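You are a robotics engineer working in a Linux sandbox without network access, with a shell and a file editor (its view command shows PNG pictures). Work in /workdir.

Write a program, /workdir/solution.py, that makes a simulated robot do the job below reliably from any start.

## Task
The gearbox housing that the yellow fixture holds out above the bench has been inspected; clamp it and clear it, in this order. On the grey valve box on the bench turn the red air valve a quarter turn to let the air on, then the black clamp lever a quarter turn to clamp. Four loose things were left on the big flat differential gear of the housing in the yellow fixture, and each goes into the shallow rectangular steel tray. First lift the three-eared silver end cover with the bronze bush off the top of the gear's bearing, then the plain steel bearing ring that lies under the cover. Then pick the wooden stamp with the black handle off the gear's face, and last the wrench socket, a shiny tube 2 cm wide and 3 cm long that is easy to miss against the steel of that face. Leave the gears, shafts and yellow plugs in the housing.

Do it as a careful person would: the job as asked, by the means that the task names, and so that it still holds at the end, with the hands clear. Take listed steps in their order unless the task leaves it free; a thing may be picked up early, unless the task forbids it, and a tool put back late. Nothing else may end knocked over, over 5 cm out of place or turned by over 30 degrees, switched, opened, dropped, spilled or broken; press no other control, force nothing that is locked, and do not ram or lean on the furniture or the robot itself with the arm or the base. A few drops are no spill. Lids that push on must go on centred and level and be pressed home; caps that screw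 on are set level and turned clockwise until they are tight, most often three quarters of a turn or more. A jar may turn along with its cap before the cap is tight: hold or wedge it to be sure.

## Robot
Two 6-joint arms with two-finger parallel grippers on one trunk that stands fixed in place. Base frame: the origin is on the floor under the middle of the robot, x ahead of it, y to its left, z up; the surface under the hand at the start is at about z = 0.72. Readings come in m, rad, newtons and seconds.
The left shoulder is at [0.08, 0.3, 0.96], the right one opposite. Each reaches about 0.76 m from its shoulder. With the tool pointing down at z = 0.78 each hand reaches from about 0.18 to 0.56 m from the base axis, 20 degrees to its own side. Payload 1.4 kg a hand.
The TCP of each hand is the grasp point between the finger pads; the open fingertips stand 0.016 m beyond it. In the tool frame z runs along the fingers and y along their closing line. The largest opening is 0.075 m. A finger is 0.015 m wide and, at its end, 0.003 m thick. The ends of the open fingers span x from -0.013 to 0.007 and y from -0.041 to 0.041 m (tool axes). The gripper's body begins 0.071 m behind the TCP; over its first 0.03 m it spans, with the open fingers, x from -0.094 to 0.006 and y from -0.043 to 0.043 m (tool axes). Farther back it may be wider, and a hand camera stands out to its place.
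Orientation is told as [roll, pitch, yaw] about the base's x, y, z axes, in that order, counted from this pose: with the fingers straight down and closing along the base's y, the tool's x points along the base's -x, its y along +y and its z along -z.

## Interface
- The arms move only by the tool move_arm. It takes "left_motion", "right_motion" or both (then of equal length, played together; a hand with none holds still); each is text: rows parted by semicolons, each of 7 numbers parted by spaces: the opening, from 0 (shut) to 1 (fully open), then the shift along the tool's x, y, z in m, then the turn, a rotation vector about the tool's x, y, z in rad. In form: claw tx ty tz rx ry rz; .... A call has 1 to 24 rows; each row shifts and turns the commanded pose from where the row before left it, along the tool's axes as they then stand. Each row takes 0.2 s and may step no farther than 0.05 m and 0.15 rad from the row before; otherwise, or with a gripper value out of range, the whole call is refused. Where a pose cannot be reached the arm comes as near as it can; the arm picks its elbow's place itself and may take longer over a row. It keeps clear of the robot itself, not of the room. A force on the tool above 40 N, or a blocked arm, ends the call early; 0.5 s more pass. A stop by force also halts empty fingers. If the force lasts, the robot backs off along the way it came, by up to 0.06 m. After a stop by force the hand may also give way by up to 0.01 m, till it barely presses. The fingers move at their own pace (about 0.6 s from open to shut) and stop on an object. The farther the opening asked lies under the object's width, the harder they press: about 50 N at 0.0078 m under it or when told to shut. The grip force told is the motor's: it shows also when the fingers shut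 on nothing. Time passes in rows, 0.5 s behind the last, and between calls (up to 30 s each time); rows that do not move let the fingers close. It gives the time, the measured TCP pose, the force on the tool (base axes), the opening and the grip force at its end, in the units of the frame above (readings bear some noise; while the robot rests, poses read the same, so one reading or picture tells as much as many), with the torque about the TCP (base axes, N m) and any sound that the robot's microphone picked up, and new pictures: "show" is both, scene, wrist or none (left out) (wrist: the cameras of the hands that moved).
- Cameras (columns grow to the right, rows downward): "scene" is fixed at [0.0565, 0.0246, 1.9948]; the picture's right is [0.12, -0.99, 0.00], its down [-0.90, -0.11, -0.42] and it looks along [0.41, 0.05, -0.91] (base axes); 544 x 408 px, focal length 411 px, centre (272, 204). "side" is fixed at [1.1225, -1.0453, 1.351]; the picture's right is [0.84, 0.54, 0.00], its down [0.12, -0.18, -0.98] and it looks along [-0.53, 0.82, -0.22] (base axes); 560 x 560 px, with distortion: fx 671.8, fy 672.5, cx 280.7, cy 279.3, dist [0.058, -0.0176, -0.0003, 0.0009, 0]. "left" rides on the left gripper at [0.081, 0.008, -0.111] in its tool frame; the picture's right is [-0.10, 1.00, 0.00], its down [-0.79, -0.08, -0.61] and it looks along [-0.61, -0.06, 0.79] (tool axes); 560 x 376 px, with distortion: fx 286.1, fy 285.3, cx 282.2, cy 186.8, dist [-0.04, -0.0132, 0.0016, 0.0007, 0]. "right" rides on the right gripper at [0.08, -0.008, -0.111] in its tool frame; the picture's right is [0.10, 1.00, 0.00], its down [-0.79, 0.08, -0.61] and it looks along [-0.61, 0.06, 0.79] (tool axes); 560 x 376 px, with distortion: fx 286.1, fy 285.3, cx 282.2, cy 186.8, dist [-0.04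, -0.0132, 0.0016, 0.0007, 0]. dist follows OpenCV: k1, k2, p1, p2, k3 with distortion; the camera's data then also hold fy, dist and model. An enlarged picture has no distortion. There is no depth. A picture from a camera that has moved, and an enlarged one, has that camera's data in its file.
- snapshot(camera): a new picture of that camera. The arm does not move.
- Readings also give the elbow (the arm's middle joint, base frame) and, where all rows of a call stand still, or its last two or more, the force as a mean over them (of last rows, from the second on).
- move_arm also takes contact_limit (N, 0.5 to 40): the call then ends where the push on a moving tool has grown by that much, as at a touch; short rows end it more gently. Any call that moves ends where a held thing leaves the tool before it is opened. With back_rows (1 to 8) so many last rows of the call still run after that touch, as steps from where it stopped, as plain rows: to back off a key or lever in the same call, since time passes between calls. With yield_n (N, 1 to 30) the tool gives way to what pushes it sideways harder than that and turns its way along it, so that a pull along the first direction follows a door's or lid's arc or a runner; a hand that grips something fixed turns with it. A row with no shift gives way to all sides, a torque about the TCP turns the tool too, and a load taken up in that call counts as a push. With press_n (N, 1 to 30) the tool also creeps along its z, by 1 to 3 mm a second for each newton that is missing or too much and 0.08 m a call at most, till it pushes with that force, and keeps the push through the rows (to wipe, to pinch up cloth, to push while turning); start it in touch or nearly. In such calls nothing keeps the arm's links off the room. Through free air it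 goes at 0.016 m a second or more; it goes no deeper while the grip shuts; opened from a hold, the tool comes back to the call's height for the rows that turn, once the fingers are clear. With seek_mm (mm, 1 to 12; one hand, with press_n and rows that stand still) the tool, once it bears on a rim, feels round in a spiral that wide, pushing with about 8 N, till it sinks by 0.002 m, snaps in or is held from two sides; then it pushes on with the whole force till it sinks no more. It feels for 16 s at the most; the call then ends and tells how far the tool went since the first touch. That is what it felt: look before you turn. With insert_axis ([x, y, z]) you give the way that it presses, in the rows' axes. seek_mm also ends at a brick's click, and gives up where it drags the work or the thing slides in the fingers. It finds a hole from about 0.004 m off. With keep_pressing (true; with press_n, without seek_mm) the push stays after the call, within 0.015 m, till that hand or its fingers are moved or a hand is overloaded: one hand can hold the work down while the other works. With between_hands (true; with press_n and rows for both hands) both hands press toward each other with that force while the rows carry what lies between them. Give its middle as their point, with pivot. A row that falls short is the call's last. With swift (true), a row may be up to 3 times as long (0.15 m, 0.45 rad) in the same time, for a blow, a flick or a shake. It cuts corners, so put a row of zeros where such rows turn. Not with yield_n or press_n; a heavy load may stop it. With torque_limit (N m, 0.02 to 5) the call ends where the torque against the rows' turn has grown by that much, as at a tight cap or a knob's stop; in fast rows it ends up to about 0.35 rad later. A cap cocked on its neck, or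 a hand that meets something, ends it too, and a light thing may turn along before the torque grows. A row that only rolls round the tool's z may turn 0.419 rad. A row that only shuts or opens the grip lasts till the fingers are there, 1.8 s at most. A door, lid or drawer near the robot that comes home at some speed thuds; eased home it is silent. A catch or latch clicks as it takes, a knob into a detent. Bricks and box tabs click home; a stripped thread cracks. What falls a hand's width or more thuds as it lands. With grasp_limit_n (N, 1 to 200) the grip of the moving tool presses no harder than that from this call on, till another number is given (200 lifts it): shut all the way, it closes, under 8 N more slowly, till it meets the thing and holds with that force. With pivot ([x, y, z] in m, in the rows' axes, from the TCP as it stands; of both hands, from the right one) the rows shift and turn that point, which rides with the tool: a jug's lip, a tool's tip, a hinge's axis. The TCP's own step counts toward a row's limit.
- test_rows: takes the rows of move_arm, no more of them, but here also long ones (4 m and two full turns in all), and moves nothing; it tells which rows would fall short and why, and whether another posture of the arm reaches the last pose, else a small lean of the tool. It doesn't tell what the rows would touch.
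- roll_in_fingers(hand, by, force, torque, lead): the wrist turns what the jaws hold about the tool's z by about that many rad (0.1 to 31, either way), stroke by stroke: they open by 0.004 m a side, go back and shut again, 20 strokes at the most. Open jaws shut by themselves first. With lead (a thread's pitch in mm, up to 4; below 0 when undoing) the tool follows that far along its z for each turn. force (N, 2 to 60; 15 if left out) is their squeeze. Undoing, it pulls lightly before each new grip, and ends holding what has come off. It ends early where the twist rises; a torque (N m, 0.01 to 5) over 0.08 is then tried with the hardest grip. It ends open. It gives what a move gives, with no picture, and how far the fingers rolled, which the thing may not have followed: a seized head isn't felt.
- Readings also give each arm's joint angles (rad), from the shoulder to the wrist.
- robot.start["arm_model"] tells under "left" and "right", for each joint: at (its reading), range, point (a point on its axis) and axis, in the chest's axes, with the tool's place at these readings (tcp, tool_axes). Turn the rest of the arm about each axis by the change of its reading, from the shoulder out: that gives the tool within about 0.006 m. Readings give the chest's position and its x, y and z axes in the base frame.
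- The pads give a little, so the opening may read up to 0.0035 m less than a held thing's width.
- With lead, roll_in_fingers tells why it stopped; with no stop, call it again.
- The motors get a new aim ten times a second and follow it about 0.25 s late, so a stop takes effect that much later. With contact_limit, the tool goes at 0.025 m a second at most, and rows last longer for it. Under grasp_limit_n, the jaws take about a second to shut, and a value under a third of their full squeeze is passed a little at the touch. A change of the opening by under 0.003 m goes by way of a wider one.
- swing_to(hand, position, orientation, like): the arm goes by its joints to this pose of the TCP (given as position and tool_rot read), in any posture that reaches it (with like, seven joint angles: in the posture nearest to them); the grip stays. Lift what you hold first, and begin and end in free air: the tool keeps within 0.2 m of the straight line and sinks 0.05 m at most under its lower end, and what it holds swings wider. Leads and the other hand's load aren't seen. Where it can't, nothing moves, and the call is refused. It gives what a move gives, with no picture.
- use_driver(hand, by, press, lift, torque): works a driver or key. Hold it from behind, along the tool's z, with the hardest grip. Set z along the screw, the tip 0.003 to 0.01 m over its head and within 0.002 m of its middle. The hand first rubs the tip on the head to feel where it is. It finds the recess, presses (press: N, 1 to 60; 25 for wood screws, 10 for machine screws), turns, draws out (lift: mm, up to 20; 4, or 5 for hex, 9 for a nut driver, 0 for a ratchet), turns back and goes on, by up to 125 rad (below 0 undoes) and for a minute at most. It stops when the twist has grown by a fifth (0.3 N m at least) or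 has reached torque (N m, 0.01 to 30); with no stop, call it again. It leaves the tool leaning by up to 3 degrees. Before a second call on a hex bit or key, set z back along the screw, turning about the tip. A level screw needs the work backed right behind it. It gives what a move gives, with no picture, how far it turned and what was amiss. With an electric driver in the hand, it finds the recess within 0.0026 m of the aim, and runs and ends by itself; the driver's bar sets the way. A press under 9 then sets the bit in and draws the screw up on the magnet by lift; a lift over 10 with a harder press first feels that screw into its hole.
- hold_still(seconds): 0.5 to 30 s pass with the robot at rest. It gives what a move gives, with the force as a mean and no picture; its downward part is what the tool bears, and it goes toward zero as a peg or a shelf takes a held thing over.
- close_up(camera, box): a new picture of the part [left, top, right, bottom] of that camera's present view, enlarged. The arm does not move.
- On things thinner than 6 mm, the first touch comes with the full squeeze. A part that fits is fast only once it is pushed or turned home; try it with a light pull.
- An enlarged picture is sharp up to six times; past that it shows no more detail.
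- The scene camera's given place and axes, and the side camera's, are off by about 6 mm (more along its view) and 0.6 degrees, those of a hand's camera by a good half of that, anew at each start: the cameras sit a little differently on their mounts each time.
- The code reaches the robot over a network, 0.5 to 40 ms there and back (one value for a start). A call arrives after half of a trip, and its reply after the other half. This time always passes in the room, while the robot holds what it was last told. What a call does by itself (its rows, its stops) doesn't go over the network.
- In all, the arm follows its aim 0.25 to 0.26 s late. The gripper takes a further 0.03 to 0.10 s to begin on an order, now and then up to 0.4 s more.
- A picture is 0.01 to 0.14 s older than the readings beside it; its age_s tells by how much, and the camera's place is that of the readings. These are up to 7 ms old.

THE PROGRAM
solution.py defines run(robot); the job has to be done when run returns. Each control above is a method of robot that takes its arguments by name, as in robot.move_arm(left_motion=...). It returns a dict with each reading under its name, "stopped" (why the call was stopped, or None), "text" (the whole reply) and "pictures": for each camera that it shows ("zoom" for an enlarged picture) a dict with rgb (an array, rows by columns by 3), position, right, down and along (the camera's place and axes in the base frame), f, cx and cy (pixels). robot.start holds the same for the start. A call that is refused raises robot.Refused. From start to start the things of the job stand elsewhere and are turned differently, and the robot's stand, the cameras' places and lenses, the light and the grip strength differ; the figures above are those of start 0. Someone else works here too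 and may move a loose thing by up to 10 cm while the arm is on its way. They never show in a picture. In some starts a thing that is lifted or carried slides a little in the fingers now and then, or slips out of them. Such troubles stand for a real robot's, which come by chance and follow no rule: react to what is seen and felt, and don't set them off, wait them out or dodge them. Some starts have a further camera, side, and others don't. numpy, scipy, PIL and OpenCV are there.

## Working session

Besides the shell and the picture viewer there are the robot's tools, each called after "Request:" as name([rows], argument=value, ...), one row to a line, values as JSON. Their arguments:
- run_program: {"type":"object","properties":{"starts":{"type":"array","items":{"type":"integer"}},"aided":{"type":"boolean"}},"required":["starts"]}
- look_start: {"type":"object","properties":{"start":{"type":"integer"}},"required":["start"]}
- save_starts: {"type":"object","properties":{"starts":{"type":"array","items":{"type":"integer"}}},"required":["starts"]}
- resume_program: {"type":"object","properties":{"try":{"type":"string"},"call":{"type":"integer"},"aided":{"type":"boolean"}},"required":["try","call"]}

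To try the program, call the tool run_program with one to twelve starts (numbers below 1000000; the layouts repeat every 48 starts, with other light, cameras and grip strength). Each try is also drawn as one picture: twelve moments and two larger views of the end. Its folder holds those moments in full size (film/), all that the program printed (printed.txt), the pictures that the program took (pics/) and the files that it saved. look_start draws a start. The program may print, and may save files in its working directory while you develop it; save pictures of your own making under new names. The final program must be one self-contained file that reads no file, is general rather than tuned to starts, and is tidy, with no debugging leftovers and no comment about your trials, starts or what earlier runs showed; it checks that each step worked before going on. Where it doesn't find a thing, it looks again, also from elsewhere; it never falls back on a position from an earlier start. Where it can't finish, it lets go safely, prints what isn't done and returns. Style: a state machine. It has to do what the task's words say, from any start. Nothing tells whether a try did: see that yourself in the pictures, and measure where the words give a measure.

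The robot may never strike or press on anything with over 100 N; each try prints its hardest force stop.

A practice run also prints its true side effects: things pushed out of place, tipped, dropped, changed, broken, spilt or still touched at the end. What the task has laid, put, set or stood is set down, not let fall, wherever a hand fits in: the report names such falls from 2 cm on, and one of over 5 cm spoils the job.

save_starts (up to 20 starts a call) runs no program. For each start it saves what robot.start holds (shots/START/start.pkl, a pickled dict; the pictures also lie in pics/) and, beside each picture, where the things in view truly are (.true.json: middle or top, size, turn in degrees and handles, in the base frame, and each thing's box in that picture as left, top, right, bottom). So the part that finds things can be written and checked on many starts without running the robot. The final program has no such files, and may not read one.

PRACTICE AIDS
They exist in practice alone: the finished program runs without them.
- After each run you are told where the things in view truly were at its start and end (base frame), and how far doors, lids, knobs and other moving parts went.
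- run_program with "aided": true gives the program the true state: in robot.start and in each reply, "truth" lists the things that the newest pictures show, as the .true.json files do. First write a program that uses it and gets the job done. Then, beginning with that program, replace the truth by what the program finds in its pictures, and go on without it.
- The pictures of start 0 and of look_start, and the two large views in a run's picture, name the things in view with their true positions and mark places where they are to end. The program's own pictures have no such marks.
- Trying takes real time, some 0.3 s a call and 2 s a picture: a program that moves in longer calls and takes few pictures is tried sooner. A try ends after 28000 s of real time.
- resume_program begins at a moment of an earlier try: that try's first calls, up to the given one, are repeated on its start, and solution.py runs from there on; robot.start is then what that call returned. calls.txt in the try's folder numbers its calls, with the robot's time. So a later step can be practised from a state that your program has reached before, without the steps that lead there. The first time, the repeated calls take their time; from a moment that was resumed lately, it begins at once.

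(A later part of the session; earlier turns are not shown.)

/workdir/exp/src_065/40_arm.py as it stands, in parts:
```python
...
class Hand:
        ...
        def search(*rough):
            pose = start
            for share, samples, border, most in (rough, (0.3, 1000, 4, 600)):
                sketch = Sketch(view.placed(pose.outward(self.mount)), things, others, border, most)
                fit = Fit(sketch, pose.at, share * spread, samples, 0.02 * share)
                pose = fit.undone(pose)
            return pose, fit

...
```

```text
truly, parts that move: red air valve turns from 0 (shut) to 90 (open) degrees: 0 at the start, 0 to 90 on the way, 90 at the end; black clamp lever turns from 0 (shut) to 90 (open) degrees: 90 at the start, -0 to 90 on the way, -0 at the end; plugs drawer slides from 0 (shut) to 360 (open) mm: 0 at the start, 0 to 0 on the way, 0 at the end; bolts drawer slides from 0 (shut) to 360 (open) mm: 0 at the start, 0 to 0 on the way, 0 at the end; gauge plunger slides from 0 (shut) to 37 (open) mm: -0 at the start, -0 to -0 on the way, -0 at the end; gauge lifting lever turns from 0 (shut) to 60 (open) degrees: -0 at the start, -0 to -0 on the way, -0 at the end; bronze bush slides from 0 (shut) to 11 (open) mm: 0 at the start, 0 to 0 on the way, 0 at the end; yellow clamp jaw slides from -3 (shut) to 40 (open) mm: 0.7 at the start, 0.7 to 0.7 on the way, 0.7 at the end
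All done.
[457.2] END real 633

start 6008: the program ran to its end; ended at 370 s after 251 calls; force stops 0; side effects: none; picture: runs/067_start6008/film.png
truly, at the start (base frame, m): red air valve middle [0.53, -0.146, 0.794], turned to 0.0 degrees (shut 0.0, open 90.0); black clamp lever middle [0.546, -0.255, 0.794], turned to 90.0 degrees (shut 0.0, open 90.0); bearing end cover middle [0.58, 0.246, 1.227], turned -90.0 degrees; steel drip tray middle [0.307, -0.179, 0.732], turned -163.0 degrees; bearing outer ring middle [0.577, 0.249, 1.209], turned -90.0 degrees; inspection stamp middle [0.508, 0.208, 1.195], turned -59.0 degrees; socket middle [0.515, 0.29, 1.175], turned -90.0 degrees; taper roller bearing middle [0.51, 0.31, 0.735], turned -90.0 degrees; taper roller bearing middle [0.51, 0.23, 0.735], turned -60.0 degrees; taper roller bearing middle [0.51, 0.15, 0.735], turned -30.0 degrees; blue parts tray middle [0.56, 0.19, 0.729], turned -90.0 degrees; taper roller bearing middle [0.51, 0.07, 0.735], turned 0.0 degrees; differential gear middle [0.577, 0.249, 1.111], turned -39.0 degrees; plugs drawer middle [0.336, -0.07, 0.597], slid to 0.0 (shut 0.0, open 0.36); gauge plunger middle [0.59, -0.63, 0.801], slid to -0.0 (shut 0.0, open 0.037); bolts drawer middle [0.336, -0.57, 0.597], slid to 0.0 (shut 0.0, open 0.36)
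truly, at the end (base frame, m): red air valve middle [0.546, -0.13, 0.794], turned to 90.0 degrees (shut 0.0, open 90.0); black clamp lever middle [0.53, -0.271, 0.794], turned to -0.0 degrees (shut 0.0, open 90.0); bearing end cover middle [0.344, -0.213, 0.734], turned -153.0 degrees; steel drip tray middle [0.307, -0.179, 0.732], turned -162.0 degrees; bearing outer ring middle [0.269, -0.149, 0.732], turned -152.0 degrees; inspection stamp middle [0.494, 0.198, 1.195], turned -70.0 degrees; socket middle [0.515, 0.29, 1.175], turned -90.0 degrees; differential gear middle [0.577, 0.249, 1.111], turned -39.0 degrees; short-pinion output shaft middle [0.632, 0.135, 1.082], turned -22.0 degrees; gauge lifting lever middle [0.595, -0.674, 0.858], turned to -0.0 degrees (shut 0.0, open 60.0); gauge plunger middle [0.59, -0.63, 0.801], slid to -0.0 (shut 0.0, open 0.037); yellow dust plug middle [0.693, 0.053, 1.151], turned -66.0 degrees; bolts drawer middle [0.336, -0.57, 0.597], slid to 0.0 (shut 0.0, open 0.36); gearbox housing middle [0.656, 0.218, 1.061], turned -39.0 degrees; wide-gear output shaft middle [0.708, 0.261, 1.079], turned -5.0 degrees; bronze bush middle [0.344, -0.213, 0.745], slid to 0.0 (shut 0.0, open 0.011)
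truly, parts that move: red air valve turns from 0 (shut) to 90 (open) degrees: 0 at the start, 0 to 90 on the way, 90 at the end; black clamp lever turns from 0 (shut) to 90 (open) degrees: 90 at the start, -0 to 90 on the way, -0 at the end; plugs drawer slides from 0 (shut) to 360 (open) mm: 0 at the start, 0 to 0 on the way, 0 at the end; gauge plunger slides from 0 (shut) to 37 (open) mm: -0 at the start, -0 to -0 on the way, -0 at the end; bolts drawer slides from 0 (shut) to 360 (open) mm: 0 at the start, 0 to 0 on the way, 0 at the end; gauge lifting lever turns from 0 (shut) to 60 (open) degrees: -0 at the start, -0 to -0 on the way, -0 at the end; bronze bush slides from 0 (shut) to 11 (open) mm: 0 at the start, 0 to 0 on the way, 0 at the end; yellow clamp jaw slides from -3 (shut) to 40 (open) mm: 0.7 at the start, 0.7 to 0.7 on the way, 0.7 at the end
Setback: the left arm stopped in row 19 (left hand): the held thing left the tool; the commanded pose is now the measured one.
Setback: the left hand does not recognise what is before it.
Setback: the left hand does not recognise what is before it.
Setback: the left hand does not recognise what is before it.
Setback: the left hand does not recognise what is before it.
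Setback: the left hand does not recognise what is before it.
Setback: the left hand does not recognise what is before it.
Setback: the left hand does not recognise what is before it.
Setback: the left hand does not recognise what is before it.
Not done: the stamp, the socket.
[369.9] END real 524

start 6035: the program ran to its end; ended at 497 s after 309 calls; force stops 0; side effects: none; picture: runs/067_start6035/film.png
truly, at the start (base frame, m): red air valve middle [0.58, -0.046, 0.794], turned to 0.0 degrees (shut 0.0, open 90.0); black clamp lever middle [0.596, -0.155, 0.794], turned to 90.0 degrees (shut 0.0, open 90.0); bearing end cover middle [0.63, 0.346, 1.227], turned -90.0 degrees; steel drip tray middle [0.406, -0.059, 0.732], turned 4.0 degrees; bearing outer ring middle [0.627, 0.349, 1.209], turned -90.0 degrees; inspection stamp middle [0.558, 0.308, 1.195], turned -59.0 degrees; socket middle [0.565, 0.39, 1.175], turned -90.0 degrees; taper roller bearing middle [0.56, 0.33, 0.735], turned -60.0 degrees; taper roller bearing middle [0.56, 0.25, 0.735], turned -30.0 degrees; taper roller bearing middle [0.56, 0.41, 0.735], turned -90.0 degrees; gauge power key middle [0.628, -0.53, 0.855], slid to -0.0 (shut 0.0, open 0.002); taper roller bearing middle [0.56, 0.17, 0.735], turned 0.0 degrees; bolts drawer middle [0.386, -0.47, 0.597], slid to 0.0 (shut 0.0, open 0.36); gauge plunger middle [0.64, -0.53, 0.801], slid to -0.0 (shut 0.0, open 0.037); blue parts tray middle [0.61, 0.29, 0.729], turned -90.0 degrees; gauge lifting lever middle [0.645, -0.574, 0.858], turned to -0.0 degrees (shut 0.0, open 60.0)
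truly, at the end (base frame, m): red air valve middle [0.596, -0.03, 0.794], turned to 90.0 degrees (shut 0.0, open 90.0); black clamp lever middle [0.58, -0.171, 0.794], turned to -0.0 degrees (shut 0.0, open 90.0); bearing end cover middle [0.407, -0.103, 0.734], turned -130.0 degrees; steel drip tray middle [0.405, -0.063, 0.732], turned 5.0 degrees; bearing outer ring middle [0.371, -0.016, 0.732], turned -178.0 degrees; inspection stamp middle [0.44, 0.002, 0.758], turned -80.0 degrees; socket middle [0.352, -0.14, 0.738], turned -160.0 degrees; differential gear middle [0.627, 0.349, 1.111], turned -39.0 degrees; taper roller bearing middle [0.56, 0.33, 0.735], turned -60.0 degrees; taper roller bearing middle [0.56, 0.25, 0.735], turned -30.0 degrees; taper roller bearing middle [0.56, 0.41, 0.735], turned -90.0 degrees; short-pinion output shaft middle [0.682, 0.235, 1.082], turned -22.0 degrees; taper roller bearing middle [0.56, 0.17, 0.735], turned 0.0 degrees; blue parts tray middle [0.61, 0.29, 0.729], turned -90.0 degrees; gauge power key middle [0.628, -0.53, 0.855], slid to -0.0 (shut 0.0, open 0.002); gearbox housing middle [0.706, 0.318, 1.061], turned -39.0 degrees
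truly, parts that move: red air valve turns from 0 (shut) to 90 (open) degrees: 0 at the start, 0 to 90 on the way, 90 at the end; black clamp lever turns from 0 (shut) to 90 (open) degrees: 90 at the start, 0 to 90 on the way, -0 at the end; gauge power key slides from 0 (shut) to 2 (open) mm: -0 at the start, -0 to -0 on the way, -0 at the end; bolts drawer slides from 0 (shut) to 360 (open) mm: 0 at the start, 0 to 0 on the way, 0 at the end; gauge plunger slides from 0 (shut) to 37 (open) mm: -0 at the start, -0 to -0 on the way, -0 at the end; gauge lifting lever turns from 0 (shut) to 60 (open) degrees: -0 at the start, -0 to -0 on the way, -0 at the end; plugs drawer slides from 0 (shut) to 360 (open) mm: 0 at the start, 0 to 0 on the way, 0 at the end; bronze bush slides from 0 (shut) to 11 (open) mm: 0 at the start, 0 to 0 on the way, 0 at the end
All done.
[496.5] END real 690

start 6046: the program ran to its end; ended at 377 s after 242 calls; force stops 0; side effects: none; picture: runs/067_start6046/film.png
truly, at the start (base frame, m): red air valve middle [0.58, -0.096, 0.794], turned to 0.0 degrees (shut 0.0, open 90.0); black clamp lever middle [0.596, -0.205, 0.794], turned to 90.0 degrees (shut 0.0, open 90.0); bearing end cover middle [0.63, 0.296, 1.227], turned -90.0 degrees; steel drip tray middle [0.354, 0.049, 0.732], turned -16.0 degrees; bearing outer ring middle [0.627, 0.299, 1.209], turned -90.0 degrees; inspection stamp middle [0.558, 0.258, 1.195], turned -59.0 degrees; socket middle [0.565, 0.34, 1.175], turned -90.0 degrees; taper roller bearing middle [0.56, 0.28, 0.735], turned -60.0 degrees; taper roller bearing middle [0.56, 0.36, 0.735], turned -90.0 degrees; taper roller bearing middle [0.56, 0.2, 0.735], turned -30.0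 degrees; taper roller bearing middle [0.56, 0.12, 0.735], turned 0.0 degrees; blue parts tray middle [0.61, 0.24, 0.729], turned -90.0 degrees; bolts drawer middle [0.386, -0.52, 0.597], slid to 0.0 (shut 0.0, open 0.36); gauge power key middle [0.628, -0.58, 0.855], slid to -0.0 (shut 0.0, open 0.002); gauge plunger middle [0.64, -0.58, 0.801], slid to -0.0 (shut 0.0, open 0.037); differential gear middle [0.627, 0.299, 1.111], turned -39.0 degrees
truly, at the end (base frame, m): red air valve middle [0.596, -0.08, 0.794], turned to 90.0 degrees (shut 0.0, open 90.0); black clamp lever middle [0.58, -0.221, 0.794], turned to -0.0 degrees (shut 0.0, open 90.0); bearing end cover middle [0.356, 0.0, 0.734], turned -131.0 degrees; steel drip tray middle [0.354, 0.049, 0.732], turned -17.0 degrees; bearing outer ring middle [0.343, 0.087, 0.732], turned -86.0 degrees; inspection stamp middle [0.417, 0.098, 0.758], turned -104.0 degrees; socket middle [0.296, -0.01, 0.738], turned -165.0 degrees; differential gear middle [0.627, 0.299, 1.111], turned -39.0 degrees; taper roller bearing middle [0.56, 0.28, 0.735], turned -60.0 degrees; taper roller bearing middle [0.56, 0.36, 0.735], turned -90.0 degrees; taper roller bearing middle [0.56, 0.2, 0.735], turned -30.0 degrees; short-pinion output shaft middle [0.682, 0.185, 1.082], turned -22.0 degrees; taper roller bearing middle [0.56, 0.12, 0.735], turned 0.0 degrees; blue parts tray middle [0.61, 0.24, 0.729], turned -90.0 degrees; bronze bush middle [0.356, 0.0, 0.745], slid to 0.0 (shut 0.0, open 0.011); bolts drawer middle [0.386, -0.52, 0.597], slid to 0.0 (shut 0.0, open 0.36)
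truly, parts that move: red air valve turns from 0 (shut) to 90 (open) degrees: 0 at the start, 0 to 90 on the way, 90 at the end; black clamp lever turns from 0 (shut) to 90 (open) degrees: 90 at the start, -0 to 90 on the way, -0 at the end; bolts drawer slides from 0 (shut) to 360 (open) mm: 0 at the start, 0 to 0 on the way, 0 at the end; gauge power key slides from 0 (shut) to 2 (open) mm: -0 at the start, -0 to -0 on the way, -0 at the end; gauge plunger slides from 0 (shut) to 37 (open) mm: -0 at the start, -0 to -0 on the way, -0 at the end; plugs drawer slides from 0 (shut) to 360 (open) mm: 0 at the start, 0 to 0 on the way, 0 at the end; gauge lifting lever turns from 0 (shut) to 60 (open) degrees: -0 at the start, -0 to -0 on the way, -0 at the end; bronze bush slides from 0 (shut) to 11 (open) mm: 0 at the start, 0 to 0 on the way, 0 at the end
All done.
[376.6] END real 530

start 6023: the program ran to its end; ended at 378 s after 236 calls; force stops 0; side effects: none; picture: runs/067_start6023/film.png
truly, at the start (base frame, m): red air valve middle [0.58, -0.146, 0.794], turned to 0.0 degrees (shut 0.0, open 90.0); black clamp lever middle [0.596, -0.255, 0.794], turned to 90.0 degrees (shut 0.0, open 90.0); bearing end cover middle [0.63, 0.246, 1.227], turned -90.0 degrees; steel drip tray middle [0.365, 0.022, 0.732], turned -149.0 degrees; bearing outer ring middle [0.627, 0.249, 1.209], turned -90.0 degrees; inspection stamp middle [0.558, 0.208, 1.195], turned -59.0 degrees; socket middle [0.565, 0.29, 1.175], turned -90.0 degrees; taper roller bearing middle [0.56, 0.31, 0.735], turned -90.0 degrees; taper roller bearing middle [0.56, 0.23, 0.735], turned -60.0 degrees; taper roller bearing middle [0.56, 0.15, 0.735], turned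 -30.0 degrees; blue parts tray middle [0.61, 0.19, 0.729], turned -90.0 degrees; plugs drawer middle [0.386, -0.07, 0.597], slid to 0.0 (shut 0.0, open 0.36); taper roller bearing middle [0.56, 0.07, 0.735], turned 0.0 degrees; bolts drawer middle [0.386, -0.57, 0.597], slid to 0.0 (shut 0.0, open 0.36); differential gear middle [0.627, 0.249, 1.111], turned -39.0 degrees; gauge plunger middle [0.64, -0.63, 0.801], slid to -0.0 (shut 0.0, open 0.037)
truly, at the end (base frame, m): red air valve middle [0.596, -0.13, 0.794], turned to 90.0 degrees (shut 0.0, open 90.0); black clamp lever middle [0.58, -0.271, 0.794], turned to -0.0 degrees (shut 0.0, open 90.0); bearing end cover middle [0.404, -0.009, 0.734], turned -128.0 degrees; steel drip tray middle [0.365, 0.022, 0.732], turned -149.0 degrees; bearing outer ring middle [0.312, 0.048, 0.732], turned -127.0 degrees; inspection stamp middle [0.37, 0.091, 0.758], turned -88.0 degrees; socket middle [0.339, -0.067, 0.738], turned -54.0 degrees; differential gear middle [0.627, 0.249, 1.111], turned -39.0 degrees; taper roller bearing middle [0.56, 0.31, 0.735], turned -90.0 degrees; taper roller bearing middle [0.56, 0.23, 0.735], turned -60.0 degrees; taper roller bearing middle [0.56, 0.15, 0.735], turned -30.0 degrees; short-pinion output shaft middle [0.682, 0.135, 1.082], turned -22.0 degrees; blue parts tray middle [0.61, 0.19, 0.729], turned -90.0 degrees; taper roller bearing middle [0.56, 0.07, 0.735], turned 0.0 degrees; bronze bush middle [0.404, -0.009, 0.745], slid to 0.0 (shut 0.0, open 0.011); wide-gear output shaft middle [0.758, 0.261, 1.079], turned -5.0 degrees
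truly, parts that move: red air valve turns from 0 (shut) to 90 (open) degrees: 0 at the start, 0 to 90 on the way, 90 at the end; black clamp lever turns from 0 (shut) to 90 (open) degrees: 90 at the start, -0 to 90 on the way, -0 at the end; plugs drawer slides from 0 (shut) to 360 (open) mm: 0 at the start, 0 to 0 on the way, 0 at the end; bolts drawer slides from 0 (shut) to 360 (open) mm: 0 at the start, 0 to 0 on the way, 0 at the end; gauge plunger slides from 0 (shut) to 37 (open) mm: -0 at the start, -0 to -0 on the way, -0 at the end; bronze bush slides from 0 (shut) to 11 (open) mm: 0 at the start, 0 to 0 on the way, 0 at the end; yellow clamp jaw slides from -3 (shut) to 40 (open) mm: 0.7 at the start, 0.7 to 0.7 on the way, 0.7 at the end; gauge lifting lever turns from 0 (shut) to 60 (open) degrees: -0 at the start, -0 to -0 on the way, -0 at the end
All done.
[378.4] END real 529

start 6037: the program ran to its end; ended at 376 s after 233 calls; force stops 0; side effects: none; picture: runs/067_start6037/film.png
truly, at the start (base frame, m): red air valve middle [0.53, -0.146, 0.794], turned to 0.0 degrees (shut 0.0, open 90.0); black clamp lever middle [0.546, -0.255, 0.794], turned to 90.0 degrees (shut 0.0, open 90.0); bearing end cover middle [0.58, 0.246, 1.227], turned -90.0 degrees; steel drip tray middle [0.305, -0.003, 0.732], turned -72.0 degrees; bearing outer ring middle [0.577, 0.249, 1.209], turned -90.0 degrees; inspection stamp middle [0.508, 0.208, 1.195], turned -59.0 degrees; socket middle [0.515, 0.29, 1.175], turned -90.0 degrees; taper roller bearing middle [0.51, 0.31, 0.735], turned -90.0 degrees; taper roller bearing middle [0.51, 0.23, 0.735], turned -60.0 degrees; taper roller bearing middle [0.51, 0.15, 0.735],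 turned -30.0 degrees; blue parts tray middle [0.56, 0.19, 0.729], turned -90.0 degrees; taper roller bearing middle [0.51, 0.07, 0.735], turned 0.0 degrees; differential gear middle [0.577, 0.249, 1.111], turned -39.0 degrees; plugs drawer middle [0.336, -0.07, 0.597], slid to 0.0 (shut 0.0, open 0.36); gauge plunger middle [0.59, -0.63, 0.801], slid to -0.0 (shut 0.0, open 0.037); bolts drawer middle [0.336, -0.57, 0.597], slid to 0.0 (shut 0.0, open 0.36)
truly, at the end (base frame, m): red air valve middle [0.546, -0.13, 0.794], turned to 90.0 degrees (shut 0.0, open 90.0); black clamp lever middle [0.53, -0.271, 0.794], turned to -0.0 degrees (shut 0.0, open 90.0); bearing end cover middle [0.344, -0.003, 0.734], turned -140.0 degrees; steel drip tray middle [0.305, -0.003, 0.732], turned -72.0 degrees; bearing outer ring middle [0.256, -0.038, 0.732], turned 127.0 degrees; inspection stamp middle [0.266, 0.029, 0.758], turned -131.0 degrees; socket middle [0.345, 0.073, 0.738], turned -128.0 degrees; differential gear middle [0.577, 0.249, 1.111], turned -39.0 degrees; taper roller bearing middle [0.51, 0.23, 0.735], turned -60.0 degrees; taper roller bearing middle [0.51, 0.31, 0.735], turned -90.0 degrees; taper roller bearing middle [0.51, 0.15, 0.735], turned -30.0 degrees; gauge power key middle [0.578, -0.63, 0.855], slid to -0.0 (shut 0.0, open 0.002); short-pinion output shaft middle [0.632, 0.135, 1.082], turned -22.0 degrees; bronze bush middle [0.344, -0.003, 0.745], slid to 0.0 (shut 0.0, open 0.011); blue parts tray middle [0.56, 0.19, 0.729], turned -90.0 degrees; taper roller bearing middle [0.51, 0.07, 0.735], turned 0.0 degrees
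truly, parts that move: red air valve turns from 0 (shut) to 90 (open) degrees: 0 at the start, 0 to 90 on the way, 90 at the end; black clamp lever turns from 0 (shut) to 90 (open) degrees: 90 at the start, -0 to 90 on the way, -0 at the end; plugs drawer slides from 0 (shut) to 360 (open) mm: 0 at the start, 0 to 0 on the way, 0 at the end; gauge plunger slides from 0 (shut) to 37 (open) mm: -0 at the start, -0 to -0 on the way, -0 at the end; bolts drawer slides from 0 (shut) to 360 (open) mm: 0 at the start, 0 to 0 on the way, 0 at the end; bronze bush slides from 0 (shut) to 11 (open) mm: 0 at the start, 0 to 0 on the way, 0 at the end; yellow clamp jaw slides from -3 (shut) to 40 (open) mm: 0.7 at the start, 0.7 to 0.7 on the way, 0.7 at the end; gauge power key slides from 0 (shut) to 2 (open) mm: -0 at the start, -0 to -0 on the way, -0 at the end
All done.
[376.2] END real 544
```

```bash
cd /workdir; grep -n -B22 -A24 -m1 "TROUBLE" runs/067_start6008/log.txt | cut -c1-175
```

```text
171-[193.4]   seek bearing outer ring [37] at [ 576.4  236.6 1201. ] yaw 0 moved [-1.7  1.3  0. ] e 0.57 t 0.00
172-[193.4]   plan_grip bearing ring slide 0 [ 578.   235.2 1211.3] heading 11 dip 28 merit 28.1 room 8.3 gap 23.4 q [0.22, 0.38, 0.69, 0.87, 1.94, 0.18]
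173-[193.4] STATE close_in bearing ring real 249
174-[197.5]   move [ 563.7  232.5 1220.6] dip 27 miss [ 0.4 -0.4  1.8] lag [2.8 1.3 0.5] w 75.1 elbow 0.785
175-[197.5]   aim [ 563.7  232.5 1220.6] from [ 0.4 -0.4  1.8] to [ 0.4 -0.4  1.8] dip 27.0 F [-3.   0.1 -3. ]
176-[199.1]   move [ 581.4  235.8 1215.6] dip 27 miss [-3.7  2.1 -1.5] lag [-0.7  3.3 -1.2] w 75.1 elbow 0.663
177-[200.0]   aim [ 578.   235.2 1211.3] from [-7.1  1.5 -5.9] to [-2.9 -0.8  3.8] dip 28.2 F [ 5.  -1.5  6.4]
178-[201.4]   jaws 0.8266666666666667 0.0657 F [ 0.5 -0.6  1.1]
179-[202.5]   jaws 0.0 0.0652 F [-5.5  1.1 -1.5]
180-[202.5] STATE lift bearing ring real 254
181-[203.9]   move [ 570.7  235.2 1230.5] dip 29 miss [ -3.5  -0.  -12.9] lag [ -0.1   2.2 -16. ] w 65.2 elbow 0.396
182-[207.6]   move [ 350.1  264.8 1270. ] dip 25 miss [ 5.3 -0.4 21. ] lag [2.2 2.1 6.5] w 65.2 elbow 1.232
183-[207.6] STATE carry bearing ring real 262
184-[207.6]     TRUTH bearing outer ring [ 327.  275. 1301.] -111.0 tilt 7 [1.287, 1.314]
185-[207.6]     TRUTH inspection stamp [ 494.  198. 1195.] -70.0 tilt 14 [1.157, 1.233]
186-[207.6]   seek steel drip tray [] at [ 316.5 -184.6  720. ] yaw 18 moved [10.2  3.   0. ] e 0.51 t 0.00
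187-[207.6]     TRUTH bearing outer ring [ 329.  275. 1295.] -111.0 tilt 6 [1.282, 1.308]
188-[207.6]   seek steel drip tray [38] at [ 306.3 -187.6  720. ] yaw 18 moved [-10.2  -3.    0. ] e 0.54 t 0.00
189-[207.6] STATE lay_down bearing ring real 265
190-[207.6]   plan_place [ 305.9 -124.8  741.3] [-80.1  40.    0. ] gap 10.2 local [18. 56.  4.]
191-[215.0]   heard heard: thud
192-[215.0]   STOP stopped in row 19 (left hand): the held thing left the tool; the commanded pose is now the measured one
193:[215.0] TROUBLE the left arm stopped in row 19 (left hand): the held thing left the tool; the commanded pose is now the measured one
194-[215.0] STATE recover bearing ring real 284
195-[216.2]   jaws 0.0 0.0 F [ 1.5  0.8 -2. ]
196-[216.2] STATE search bearing ring real 284
197-[220.5]   move [ 350.1  264.8 1270. ] dip 30 miss [-1.4 -0.5  1.3] lag [-1.  -0.5  1.3] w 0.0 elbow 1.105
198-[220.5]     TRUTH bearing outer ring [315. 271. 728.] -122.0 tilt 0 [0.72, 0.736]
199-[220.5]   seek steel drip tray [] at [ 316.5 -184.5  720. ] yaw 18 moved [10.1  3.1  0. ] e 0.52 t 0.00
200-[220.5]   seek steel drip tray [39] at [ 306.4 -187.6  720. ] yaw 18 moved [-10.1  -3.    0. ] e 0.53 t 0.00
201-[220.5]   changes 40 1
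202-[220.5]   recognise bearing outer ring 41 spot [340.9 245.  720. ] foot [316.8 258.8 716.9] tilt 5 e 0.72
203-[220.5] STATE view_astray bearing ring real 295
204-[227.2]   move [264.3 -96.9 880. ] dip 82 miss [-1.4  1.  -2.9] lag [-2.4  0.4 -2. ] w 75.2 elbow 1.255
205-[227.2]   register tray 42 e 0.60 off [16.6 32.6 -2.3] [ 1.4  9.7 -0.7] change [-0.1 -0.2  2. ] [-0.4  0.4 -0. ] q [-1.5  0.5 -0.1  9.2 -2.  -0.5] [26.6 -5.9  3.1]
206-[227.2]   seek steel drip tray [] at [ 302.7 -189.4  720. ] yaw 18 moved [-3.7 -1.8  0. ] e 0.61 t 0.00
207-[233.2]   move [297.1 262.3 876.9] dip 82 miss [3.7 0.1 4. ] lag [1.2 0.5 2.2] w 75.2 elbow 2.358
208-[233.2]   recognise bearing outer ring 43 spot [316.8 258.8 720. ] foot [306.2 264.5 719.3] tilt 1 e 0.63
209-[233.2]   seek bearing outer ring [44] at [304.7 264.7 724.2] yaw 116 moved [-1.7  0.1  4.2] e 0.64 t 0.00
210-[233.2]   plan_pinch [318.6 291.3 740.9] [-33.9  78.    0.5] local [ 15. -26.  11.] opening 33 merit 5.8
211-[233.2] STATE pinch bearing ring real 322
212-[240.6]   move [304.4 300.  869.2] dip 78 miss [-1.5 -0.6 -1.7] lag [-0.5  0.1  0.6] w 32.9 elbow 2.391
213-[242.1]   move [306.1 298.9 809.4] dip 78 miss [-2.4 -0.1 -3.2] lag [-2.7  0.  -3.2] w 32.9 elbow 2.536
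214-[242.1]   seek bearing outer ring [45] at [303.3 265.1 728.9] yaw 116 moved [-1.4  0.5  4.7] e 0.62 t 0.00
215-[244.9]   move [310.1 296.1 784.8] dip 78 miss [ 2.4 -1.1  1.5] lag [-0.3 -1.5 -1.2] w 32.9 elbow 2.56
216-[244.9]   seek bearing outer ring [46] at [303.2 265.1 729.1] yaw 116 moved [-0.2 -0.   0.2] e 0.56 t 0.00
217-[247.4]   move [312.6 294.5 770.3] dip 78 miss [-0.2  1.1  0.8] lag [-0.6 -0.3 -0.4] w 32.9 elbow 2.567
```

```bash
cd /workdir; awk -F'[][]' '$2>196 && $2<208' runs/067_start6008/moves.txt | cut -c1-230; grep -n -A12 -m1 "STATE view_gear stamp" runs/067_start6008/log.txt | cut -c1-175; grep "register gear" runs/067_start6008/log.txt | cut -c1-170 | sed -n 7,10p; ls runs/067_start6008/film
```

```text
[197.5] left 5 cmd [ 552.3  242.8 1257.1] read-cmd [-2.8 -1.3 -0.5] [-0.5  0.3  0.1] F [-3.   0.1 -3. ] T [0.0, 0.06, 0.09] w 75.1 [0.23, 0.3, 0.0, 0.78, 0.84, 1.96, 0.19] []
[199.1] left 4 cmd [ 570.2  245.6 1254.5] read-cmd [ 0.7 -3.3  1.2] [-0.3 -0.1  0. ] F [ 3.4 -2.6  5.3] T [-0.03, -0.01, 0.09] w 75.1 [0.22, 0.4, 0.0, 0.66, 0.85, 1.95, 0.17] []
[200.0] left 2 cmd [ 566.2  247.3 1247.9] read-cmd [ 1.7 -3.  -2.5] [-0.2  0.2 -0.2] F [ 5.  -1.5  6.4] T [0.04, 0.09, 0.0] w 75.1 [0.22, 0.39, 0.0, 0.69, 0.87, 1.95, 0.17] []
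[201.4] left 3 cmd [ 566.2  247.3 1247.9] read-cmd [-0.3 -3.1 -1.8] [-0.1  0.5 -0.2] F [ 0.5 -0.6  1.1] T [-0.06, 0.04, -0.02] w 65.7 [0.22, 0.39, 0.0, 0.68, 0.88, 1.95, 0.17] []
[202.5] left 3 cmd [ 566.2  247.3 1247.9] read-cmd [-1.5 -2.6 -1.8] [-0.1  0.8 -0.2] F [-5.5  1.1 -1.5] T [0.01, -0.16, 0.04] w 65.2 [0.22, 0.4, 0.0, 0.67, 0.9, 1.95, 0.17] []
[203.9] left 4 cmd [ 558.1  246.3 1265.1] read-cmd [ 0.1 -2.2 16. ] [-0.9 -2.9 -0.2] F [-4.9  1.1 -4.9] T [-0.04, -0.13, -0.05] w 65.2 [0.22, 0.48, 0.0, 0.4, 1.02, 1.95, 0.17] []
[207.6] left 15 cmd [ 333.8  277.7 1285.5] read-cmd [-2.2 -2.1 -6.5] [0.3 2.6 0.2] F [ 1.3 -3.1  5.2] T [0.03, 0.09, 0.06] w 65.2 [0.1, -0.38, 0.0, 1.23, 1.11, 1.57, -0.04] []
251:[283.5] STATE view_gear stamp real 378
252-[290.2]   move [ 350.1  264.8 1270. ] dip 30 miss [ 0.6  2.5 -8.6] lag [-1.1  0.2  0.3] w 49.8 elbow 1.012
253-[290.2]   seek inspection stamp [51] at [ 514.1  194.2 1161. ] yaw -52 moved [ 4.9 -1.5  0. ] e 0.10 t 0.38
254-[290.2]   seek inspection stamp [52] at [ 522.8  159.1 1161. ] yaw -39 moved [-55.3 -76.    0. ] e 0.37 t 0.15
255-[290.2]   seek inspection stamp [53] at [ 522.4  158.5 1161. ] yaw -40 moved [-0.4 -0.7  0. ] e 0.45 t 0.14
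256-[290.2]   odd_spot [ 513.2  270.1 1161. ] 2.47
257-[290.2]   register gear 54 e 0.33 off [ 14.5 -12.5 -33.6] [ 1.1  9.1 -0.9] change [-0.5 -2.  -3.6] [-0.1  0.6 -0. ] q [-0.6  1.6  1.4  6.1 -1.5  0.4] [ 19.  -11.1   2.4]
258-[295.3]   move [ 424.5  189.8 1272.6] dip 20 miss [ 2.4 -3.2 -1.9] lag [ 1.5 -3.1 -1.7] w 49.8 elbow 1.222
259-[295.3]   register gear 55 e 0.19 off [0. 0. 0.] [-0. -0. -0.] change [-18.5  12.   40. ] [-1.  -9.1  0.8] q [0. 0. 0. 0. 0. 0.] [0. 0. 0.]
260-[295.3] TROUBLE the left hand does not recognise what is before it
261-[295.3] STATE recover stamp real 395
262-[295.3] STATE view_gear stamp real 395
263-[298.4]   move [ 350.1  264.8 1270. ] dip 26 miss [-5.1  4.7  2.8] lag [-3.6  1.6  1.2] w 49.8 elbow 1.175
[189.6]   register gear 34 e 0.40 off [ 13.5  -8.5 -36.9] [-0.4  8.3  2.8] change [ 1.1  1.4 -1. ] [ 0.7 -0.2 -0.6] q [-0.3  1.8  1.2  5.8 -1.8  0.5] [18.7 -7.3  3.9]
[193.4]   register gear 36 e 0.44 off [ 14.2  -8.7 -36.8] [-0.6  7.9  2.7] change [-1.   0.3  1.3] [-0.4 -0.4 -0.1] q [-0.3  1.7  1.2  5.5 -1.4  0.5] [17.3 -7.9  3.5]
[290.2]   register gear 54 e 0.33 off [ 14.5 -12.5 -33.6] [ 1.1  9.1 -0.9] change [-0.5 -2.  -3.6] [-0.1  0.6 -0. ] q [-0.6  1.6  1.4  6.1 -1.5  0.4] [ 19.  -11.1   2.4]
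[295.3]   register gear 55 e 0.19 off [0. 0. 0.] [-0. -0. -0.] change [-18.5  12.   40. ] [-1.  -9.1  0.8] q [0. 0. 0. 0. 0. 0.] [0. 0. 0.]
00_0s.png
01_23s.png
02_52s.png
03_77s.png
04_91s.png
05_114s.png
06_151s.png
07_188s.png
08_220s.png
09_279s.png
10_333s.png
11_370s.png
```

```bash
cd /workdir; cat > dev/st4.py <<'E'
import re,glob,sys
rows=[]
for f in sorted(glob.glob('runs/06[5-9]_start*/log.txt')+glob.glob('runs/07*_start*/log.txt')):
    if len(sys.argv)>1 and f.split('/')[1][:3] not in sys.argv[1:]: continue
    L=open(f).read().split('\n')
    for i,l in enumerate(L):
        if 'STATE lift' in l and ('cover' in l or 'ring' in l):
            prev=[x for x in L[max(0,i-8):i] if ' move ' in x]
            ms=[]
            for x in L[i+1:i+7]:
                if ' move ' in x: ms.append(x)
                if 'STATE' in x: break
            def p(x):
                v=[[float(a) for a in m.split()] for m in re.findall(r'\[([^\]]*)\]',x)]
                return v[1][2],v[2][2],v[3][2],float(x.split()[-1]),float(re.search(r'dip (\S+)',x)[1])
            if not prev or not ms or p(ms[0])[0]<1000: continue
            rows.append((p(prev[-1])[3],'%-14s %-5s dip%2.0f e0 %.2f | '%(f.split('/')[1],l.split()[-3],p(ms[0])[4],p(prev[-1])[3])+' | '.join('miss%+3.0f lag%+3.0f e%.2f'%p(m)[1:4] for m in ms)))
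for _,r in sorted(rows): print(r)
E
python dev/st4.py
```

```text
065_start22    cover dip 8 e0 0.53 | miss+20 lag +5 e0.47 | miss+20 lag+24 e0.50 | miss +8 lag+31 e0.45 | miss-12 lag+19 e1.46
066_start6004  cover dip 5 e0 0.53 | miss+33 lag+20 e0.40 | miss+10 lag+30 e0.51 | miss +8 lag+39 e0.39 | miss-14 lag+25 e1.44
066_start6033  ring  dip 9 e0 0.54 | miss +5 lag+14 e0.53 | miss +6 lag+20 e1.39
067_start6031  cover dip 8 e0 0.54 | miss+20 lag+10 e0.51 | miss+16 lag+26 e0.48 | miss +7 lag+33 e0.52 | miss-15 lag+18 e1.50
067_start6016  cover dip 7 e0 0.56 | miss+20 lag +7 e0.52 | miss+19 lag+26 e0.50 | miss +6 lag+31 e0.49 | miss -8 lag+23 e1.50
067_start6042  cover dip 8 e0 0.56 | miss+18 lag +4 e0.45 | miss+20 lag+22 e0.47 | miss +7 lag+27 e0.48 | miss -6 lag+21 e1.50
066_start6021  cover dip 7 e0 0.58 | miss+21 lag+14 e0.55 | miss+16 lag+29 e0.52 | miss -5 lag+23 e0.45 | miss -4 lag+19 e1.52
067_start6025  cover dip 8 e0 0.59 | miss+19 lag+11 e0.43 | miss +9 lag+19 e0.42 | miss +2 lag+22 e1.53
065_start4017  ring  dip 7 e0 0.59 | miss+26 lag+30 e0.38 | miss-25 lag +8 e0.51 | miss+10 lag+18 e1.41
065_start52    cover dip 4 e0 0.59 | miss+21 lag +5 e0.42 | miss +1 lag +7 e0.49 | miss+17 lag+24 e1.45
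065_start3009  cover dip 3 e0 0.60 | miss+22 lag +4 e0.50 | miss+13 lag+21 e0.55 | miss +4 lag+28 e0.44 | miss -2 lag+26 e1.43
066_start13    ring  dip22 e0 0.60 | miss+18 lag +7 e0.52 | miss+13 lag+15 e0.47 | miss +8 lag+18 e0.49 | miss -8 lag+10 e1.27
066_start6007  ring  dip21 e0 0.61 | miss+19 lag+18 e0.55 | miss +0 lag+20 e0.52 | miss -9 lag+10 e1.29
066_start6033  cover dip 3 e0 0.62 | miss+24 lag +6 e0.48 | miss+16 lag+26 e0.53 | miss +1 lag+32 e0.52 | miss -5 lag+27 e1.42
067_start6035  ring  dip16 e0 0.62 | miss +8 lag+12 e0.47 | miss +4 lag+16 e1.39
067_start6019  ring  dip17 e0 0.62 | miss+14 lag+10 e0.46 | miss +8 lag+18 e0.40 | miss -7 lag+10 e1.25
065_start93    cover dip 8 e0 0.62 | miss+20 lag+17 e0.49 | miss +9 lag+28 e0.47 | miss -6 lag+22 e1.45
065_start4017  cover dip 3 e0 0.63 | miss+40 lag+32 e0.48 | miss +0 lag+34 e0.54 | miss -8 lag+26 e1.40
066_start6040  cover dip16 e0 0.63 | miss+18 lag +7 e0.41 | miss+18 lag+23 e0.48 | miss -5 lag+16 e0.48 | miss +3 lag+19 e1.53
067_start6015  cover dip 7 e0 0.64 | miss+15 lag +7 e0.48 | miss+17 lag+22 e0.48 | miss -0 lag+19 e0.43 | miss +1 lag+21 e1.53
066_start6010  ring  dip12 e0 0.64 | miss+10 lag +4 e0.46 | miss +9 lag+11 e0.46 | miss -3 lag +8 e1.57
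067_start6031  ring  dip14 e0 0.64 | miss+16 lag+14 e0.55 | miss +6 lag+19 e0.52 | miss -8 lag+11 e1.40
065_start3009  ring  dip 8 e0 0.65 | miss+22 lag+16 e0.48 | miss -1 lag+18 e0.54 | miss -1 lag+17 e1.42
067_start6046  cover dip14 e0 0.65 | miss+20 lag+17 e0.50 | miss +5 lag+24 e0.44 | miss -6 lag+18 e1.44
067_start6016  ring  dip14 e0 0.65 | miss+12 lag +7 e0.50 | miss +9 lag+16 e0.51 | miss -4 lag+12 e1.39
066_start6045  cover dip 8 e0 0.65 | miss+19 lag+11 e0.49 | miss+12 lag+25 e0.47 | miss -2 lag+26 e0.47 | miss -6 lag+20 e1.45
067_start6015  ring  dip14 e0 0.65 | miss +6 lag +5 e0.45 | miss +3 lag +8 e1.38
065_start93    ring  dip12 e0 0.66 | miss+15 lag+11 e0.50 | miss +5 lag+18 e0.41 | miss -7 lag+10 e1.42
066_start13    cover dip15 e0 0.66 | miss+18 lag +8 e0.49 | miss+18 lag+22 e0.47 | miss+12 lag+30 e0.53 | miss -2 lag+25 e0.49 | miss -6 lag+19 e1.50
067_start6046  ring  dip10 e0 0.66 | miss+14 lag+12 e0.49 | miss -3 lag+11 e0.35 | miss -4 lag +7 e1.55
065_start52    ring  dip 8 e0 0.66 | miss+33 lag+26 e0.42 | miss-15 lag+11 e0.52 | miss +5 lag+16 e1.45
067_start6008  ring  dip29 e0 0.66 | miss-13 lag-16 e0.40 | miss+21 lag +6 e1.23
066_start19    cover dip12 e0 0.67 | miss +4 lag -1 e0.40 | miss+22 lag+21 e1.52
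067_start6037  ring  dip24 e0 0.67 | miss +9 lag +7 e0.43 | miss -4 lag +3 e1.20
065_start14    cover dip 5 e0 0.67 | miss+20 lag+13 e0.53 | miss+14 lag+27 e0.49 | miss -3 lag+24 e0.46 | miss -6 lag+18 e1.50
067_start6037  cover dip20 e0 0.68 | miss+20 lag+17 e0.50 | miss +6 lag+24 e0.47 | miss-10 lag+14 e1.36
067_start6019  cover dip12 e0 0.68 | miss+17 lag+12 e0.42 | miss+17 lag+28 e0.41 | miss +4 lag+31 e0.48 | miss-11 lag+20 e1.47
066_start6002  cover dip10 e0 0.68 | miss+19 lag+12 e0.53 | miss+13 lag+24 e0.48 | miss+12 lag+34 e0.51 | miss -7 lag+26 e0.48 | miss -2 lag+24 e1.52
066_start6045  ring  dip12 e0 0.68 | miss+15 lag+13 e0.52 | miss +1 lag+14 e0.46 | miss -4 lag+10 e1.44
067_start6023  ring  dip12 e0 0.68 | miss +8 lag +3 e0.44 | miss +2 lag +6 e1.53
067_start6042  ring  dip14 e0 0.68 | miss+16 lag+10 e0.52 | miss +5 lag+13 e0.47 | miss -4 lag+10 e1.38
067_start6020  cover dip 8 e0 0.69 | miss+20 lag+12 e0.51 | miss+17 lag+28 e0.50 | miss -1 lag+26 e0.45 | miss -6 lag+20 e1.47
065_start22    ring  dip 5 e0 0.69 | miss+14 lag +9 e0.52 | miss +8 lag+16 e0.52 | miss -7 lag+10 e1.51
067_start6020  ring  dip12 e0 0.69 | miss+19 lag+13 e0.49 | miss +8 lag+20 e0.50 | miss-11 lag+10 e1.42
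066_start6004  ring  dip 8 e0 0.69 | miss+28 lag+22 e0.44 | miss -7 lag+15 e0.51 | miss +5 lag+20 e1.47
066_start6014  ring  dip12 e0 0.69 | miss +6 lag +8 e0.53 | miss +3 lag+11 e1.41
067_start6025  ring  dip14 e0 0.71 | miss+15 lag +7 e0.52 | miss+10 lag+17 e0.53 | miss +2 lag+19 e0.53 | miss -6 lag+12 e1.41
066_start6027  cover dip16 e0 0.71 | miss+18 lag +9 e0.49 | miss+15 lag+23 e0.44 | miss +8 lag+29 e0.53 | miss-10 lag+18 e1.42
067_start6035  cover dip10 e0 0.72 | miss+20 lag+12 e0.48 | miss+11 lag+24 e0.50 | miss -5 lag+20 e0.55 | miss+10 lag+31 e1.56
066_start6002  ring  dip14 e0 0.72 | miss+12 lag+11 e0.51 | miss -4 lag +7 e0.41 | miss +7 lag+14 e1.44
066_start6010  cover dip14 e0 0.73 | miss+19 lag+14 e0.47 | miss +9 lag+22 e0.46 | miss -3 lag+20 e1.48
067_start6023  cover dip14 e0 0.73 | miss+19 lag+11 e0.43 | miss +8 lag+18 e0.37 | miss -2 lag+16 e1.46
065_start14    ring  dip12 e0 0.74 | miss+15 lag+11 e0.56 | miss +7 lag+19 e0.53 | miss -6 lag+12 e1.42
066_start6027  ring  dip12 e0 0.75 | miss +8 lag +5 e0.55 | miss +2 lag +7 e1.50
066_start6014  cover dip 7 e0 0.75 | miss+19 lag+15 e0.53 | miss +9 lag+24 e0.46 | miss -2 lag+22 e1.49
066_start6040  ring  dip12 e0 0.76 | miss+10 lag +4 e0.51 | miss+10 lag+15 e0.54 | miss +2 lag+17 e0.53 | miss -9 lag +7 e1.54
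066_start6021  ring  dip12 e0 0.76 | miss+13 lag +9 e0.57 | miss +6 lag+14 e0.52 | miss -5 lag+10 e1.40
066_start6007  cover dip12 e0 0.78 | miss+19 lag+14 e0.59 | miss +9 lag+23 e0.51 | miss -7 lag+16 e1.45
067_start6008  cover dip19 e0 0.88 | miss+18 lag+13 e0.66 | miss +6 lag+20 e0.61 | miss-12 lag +8 e1.31
```

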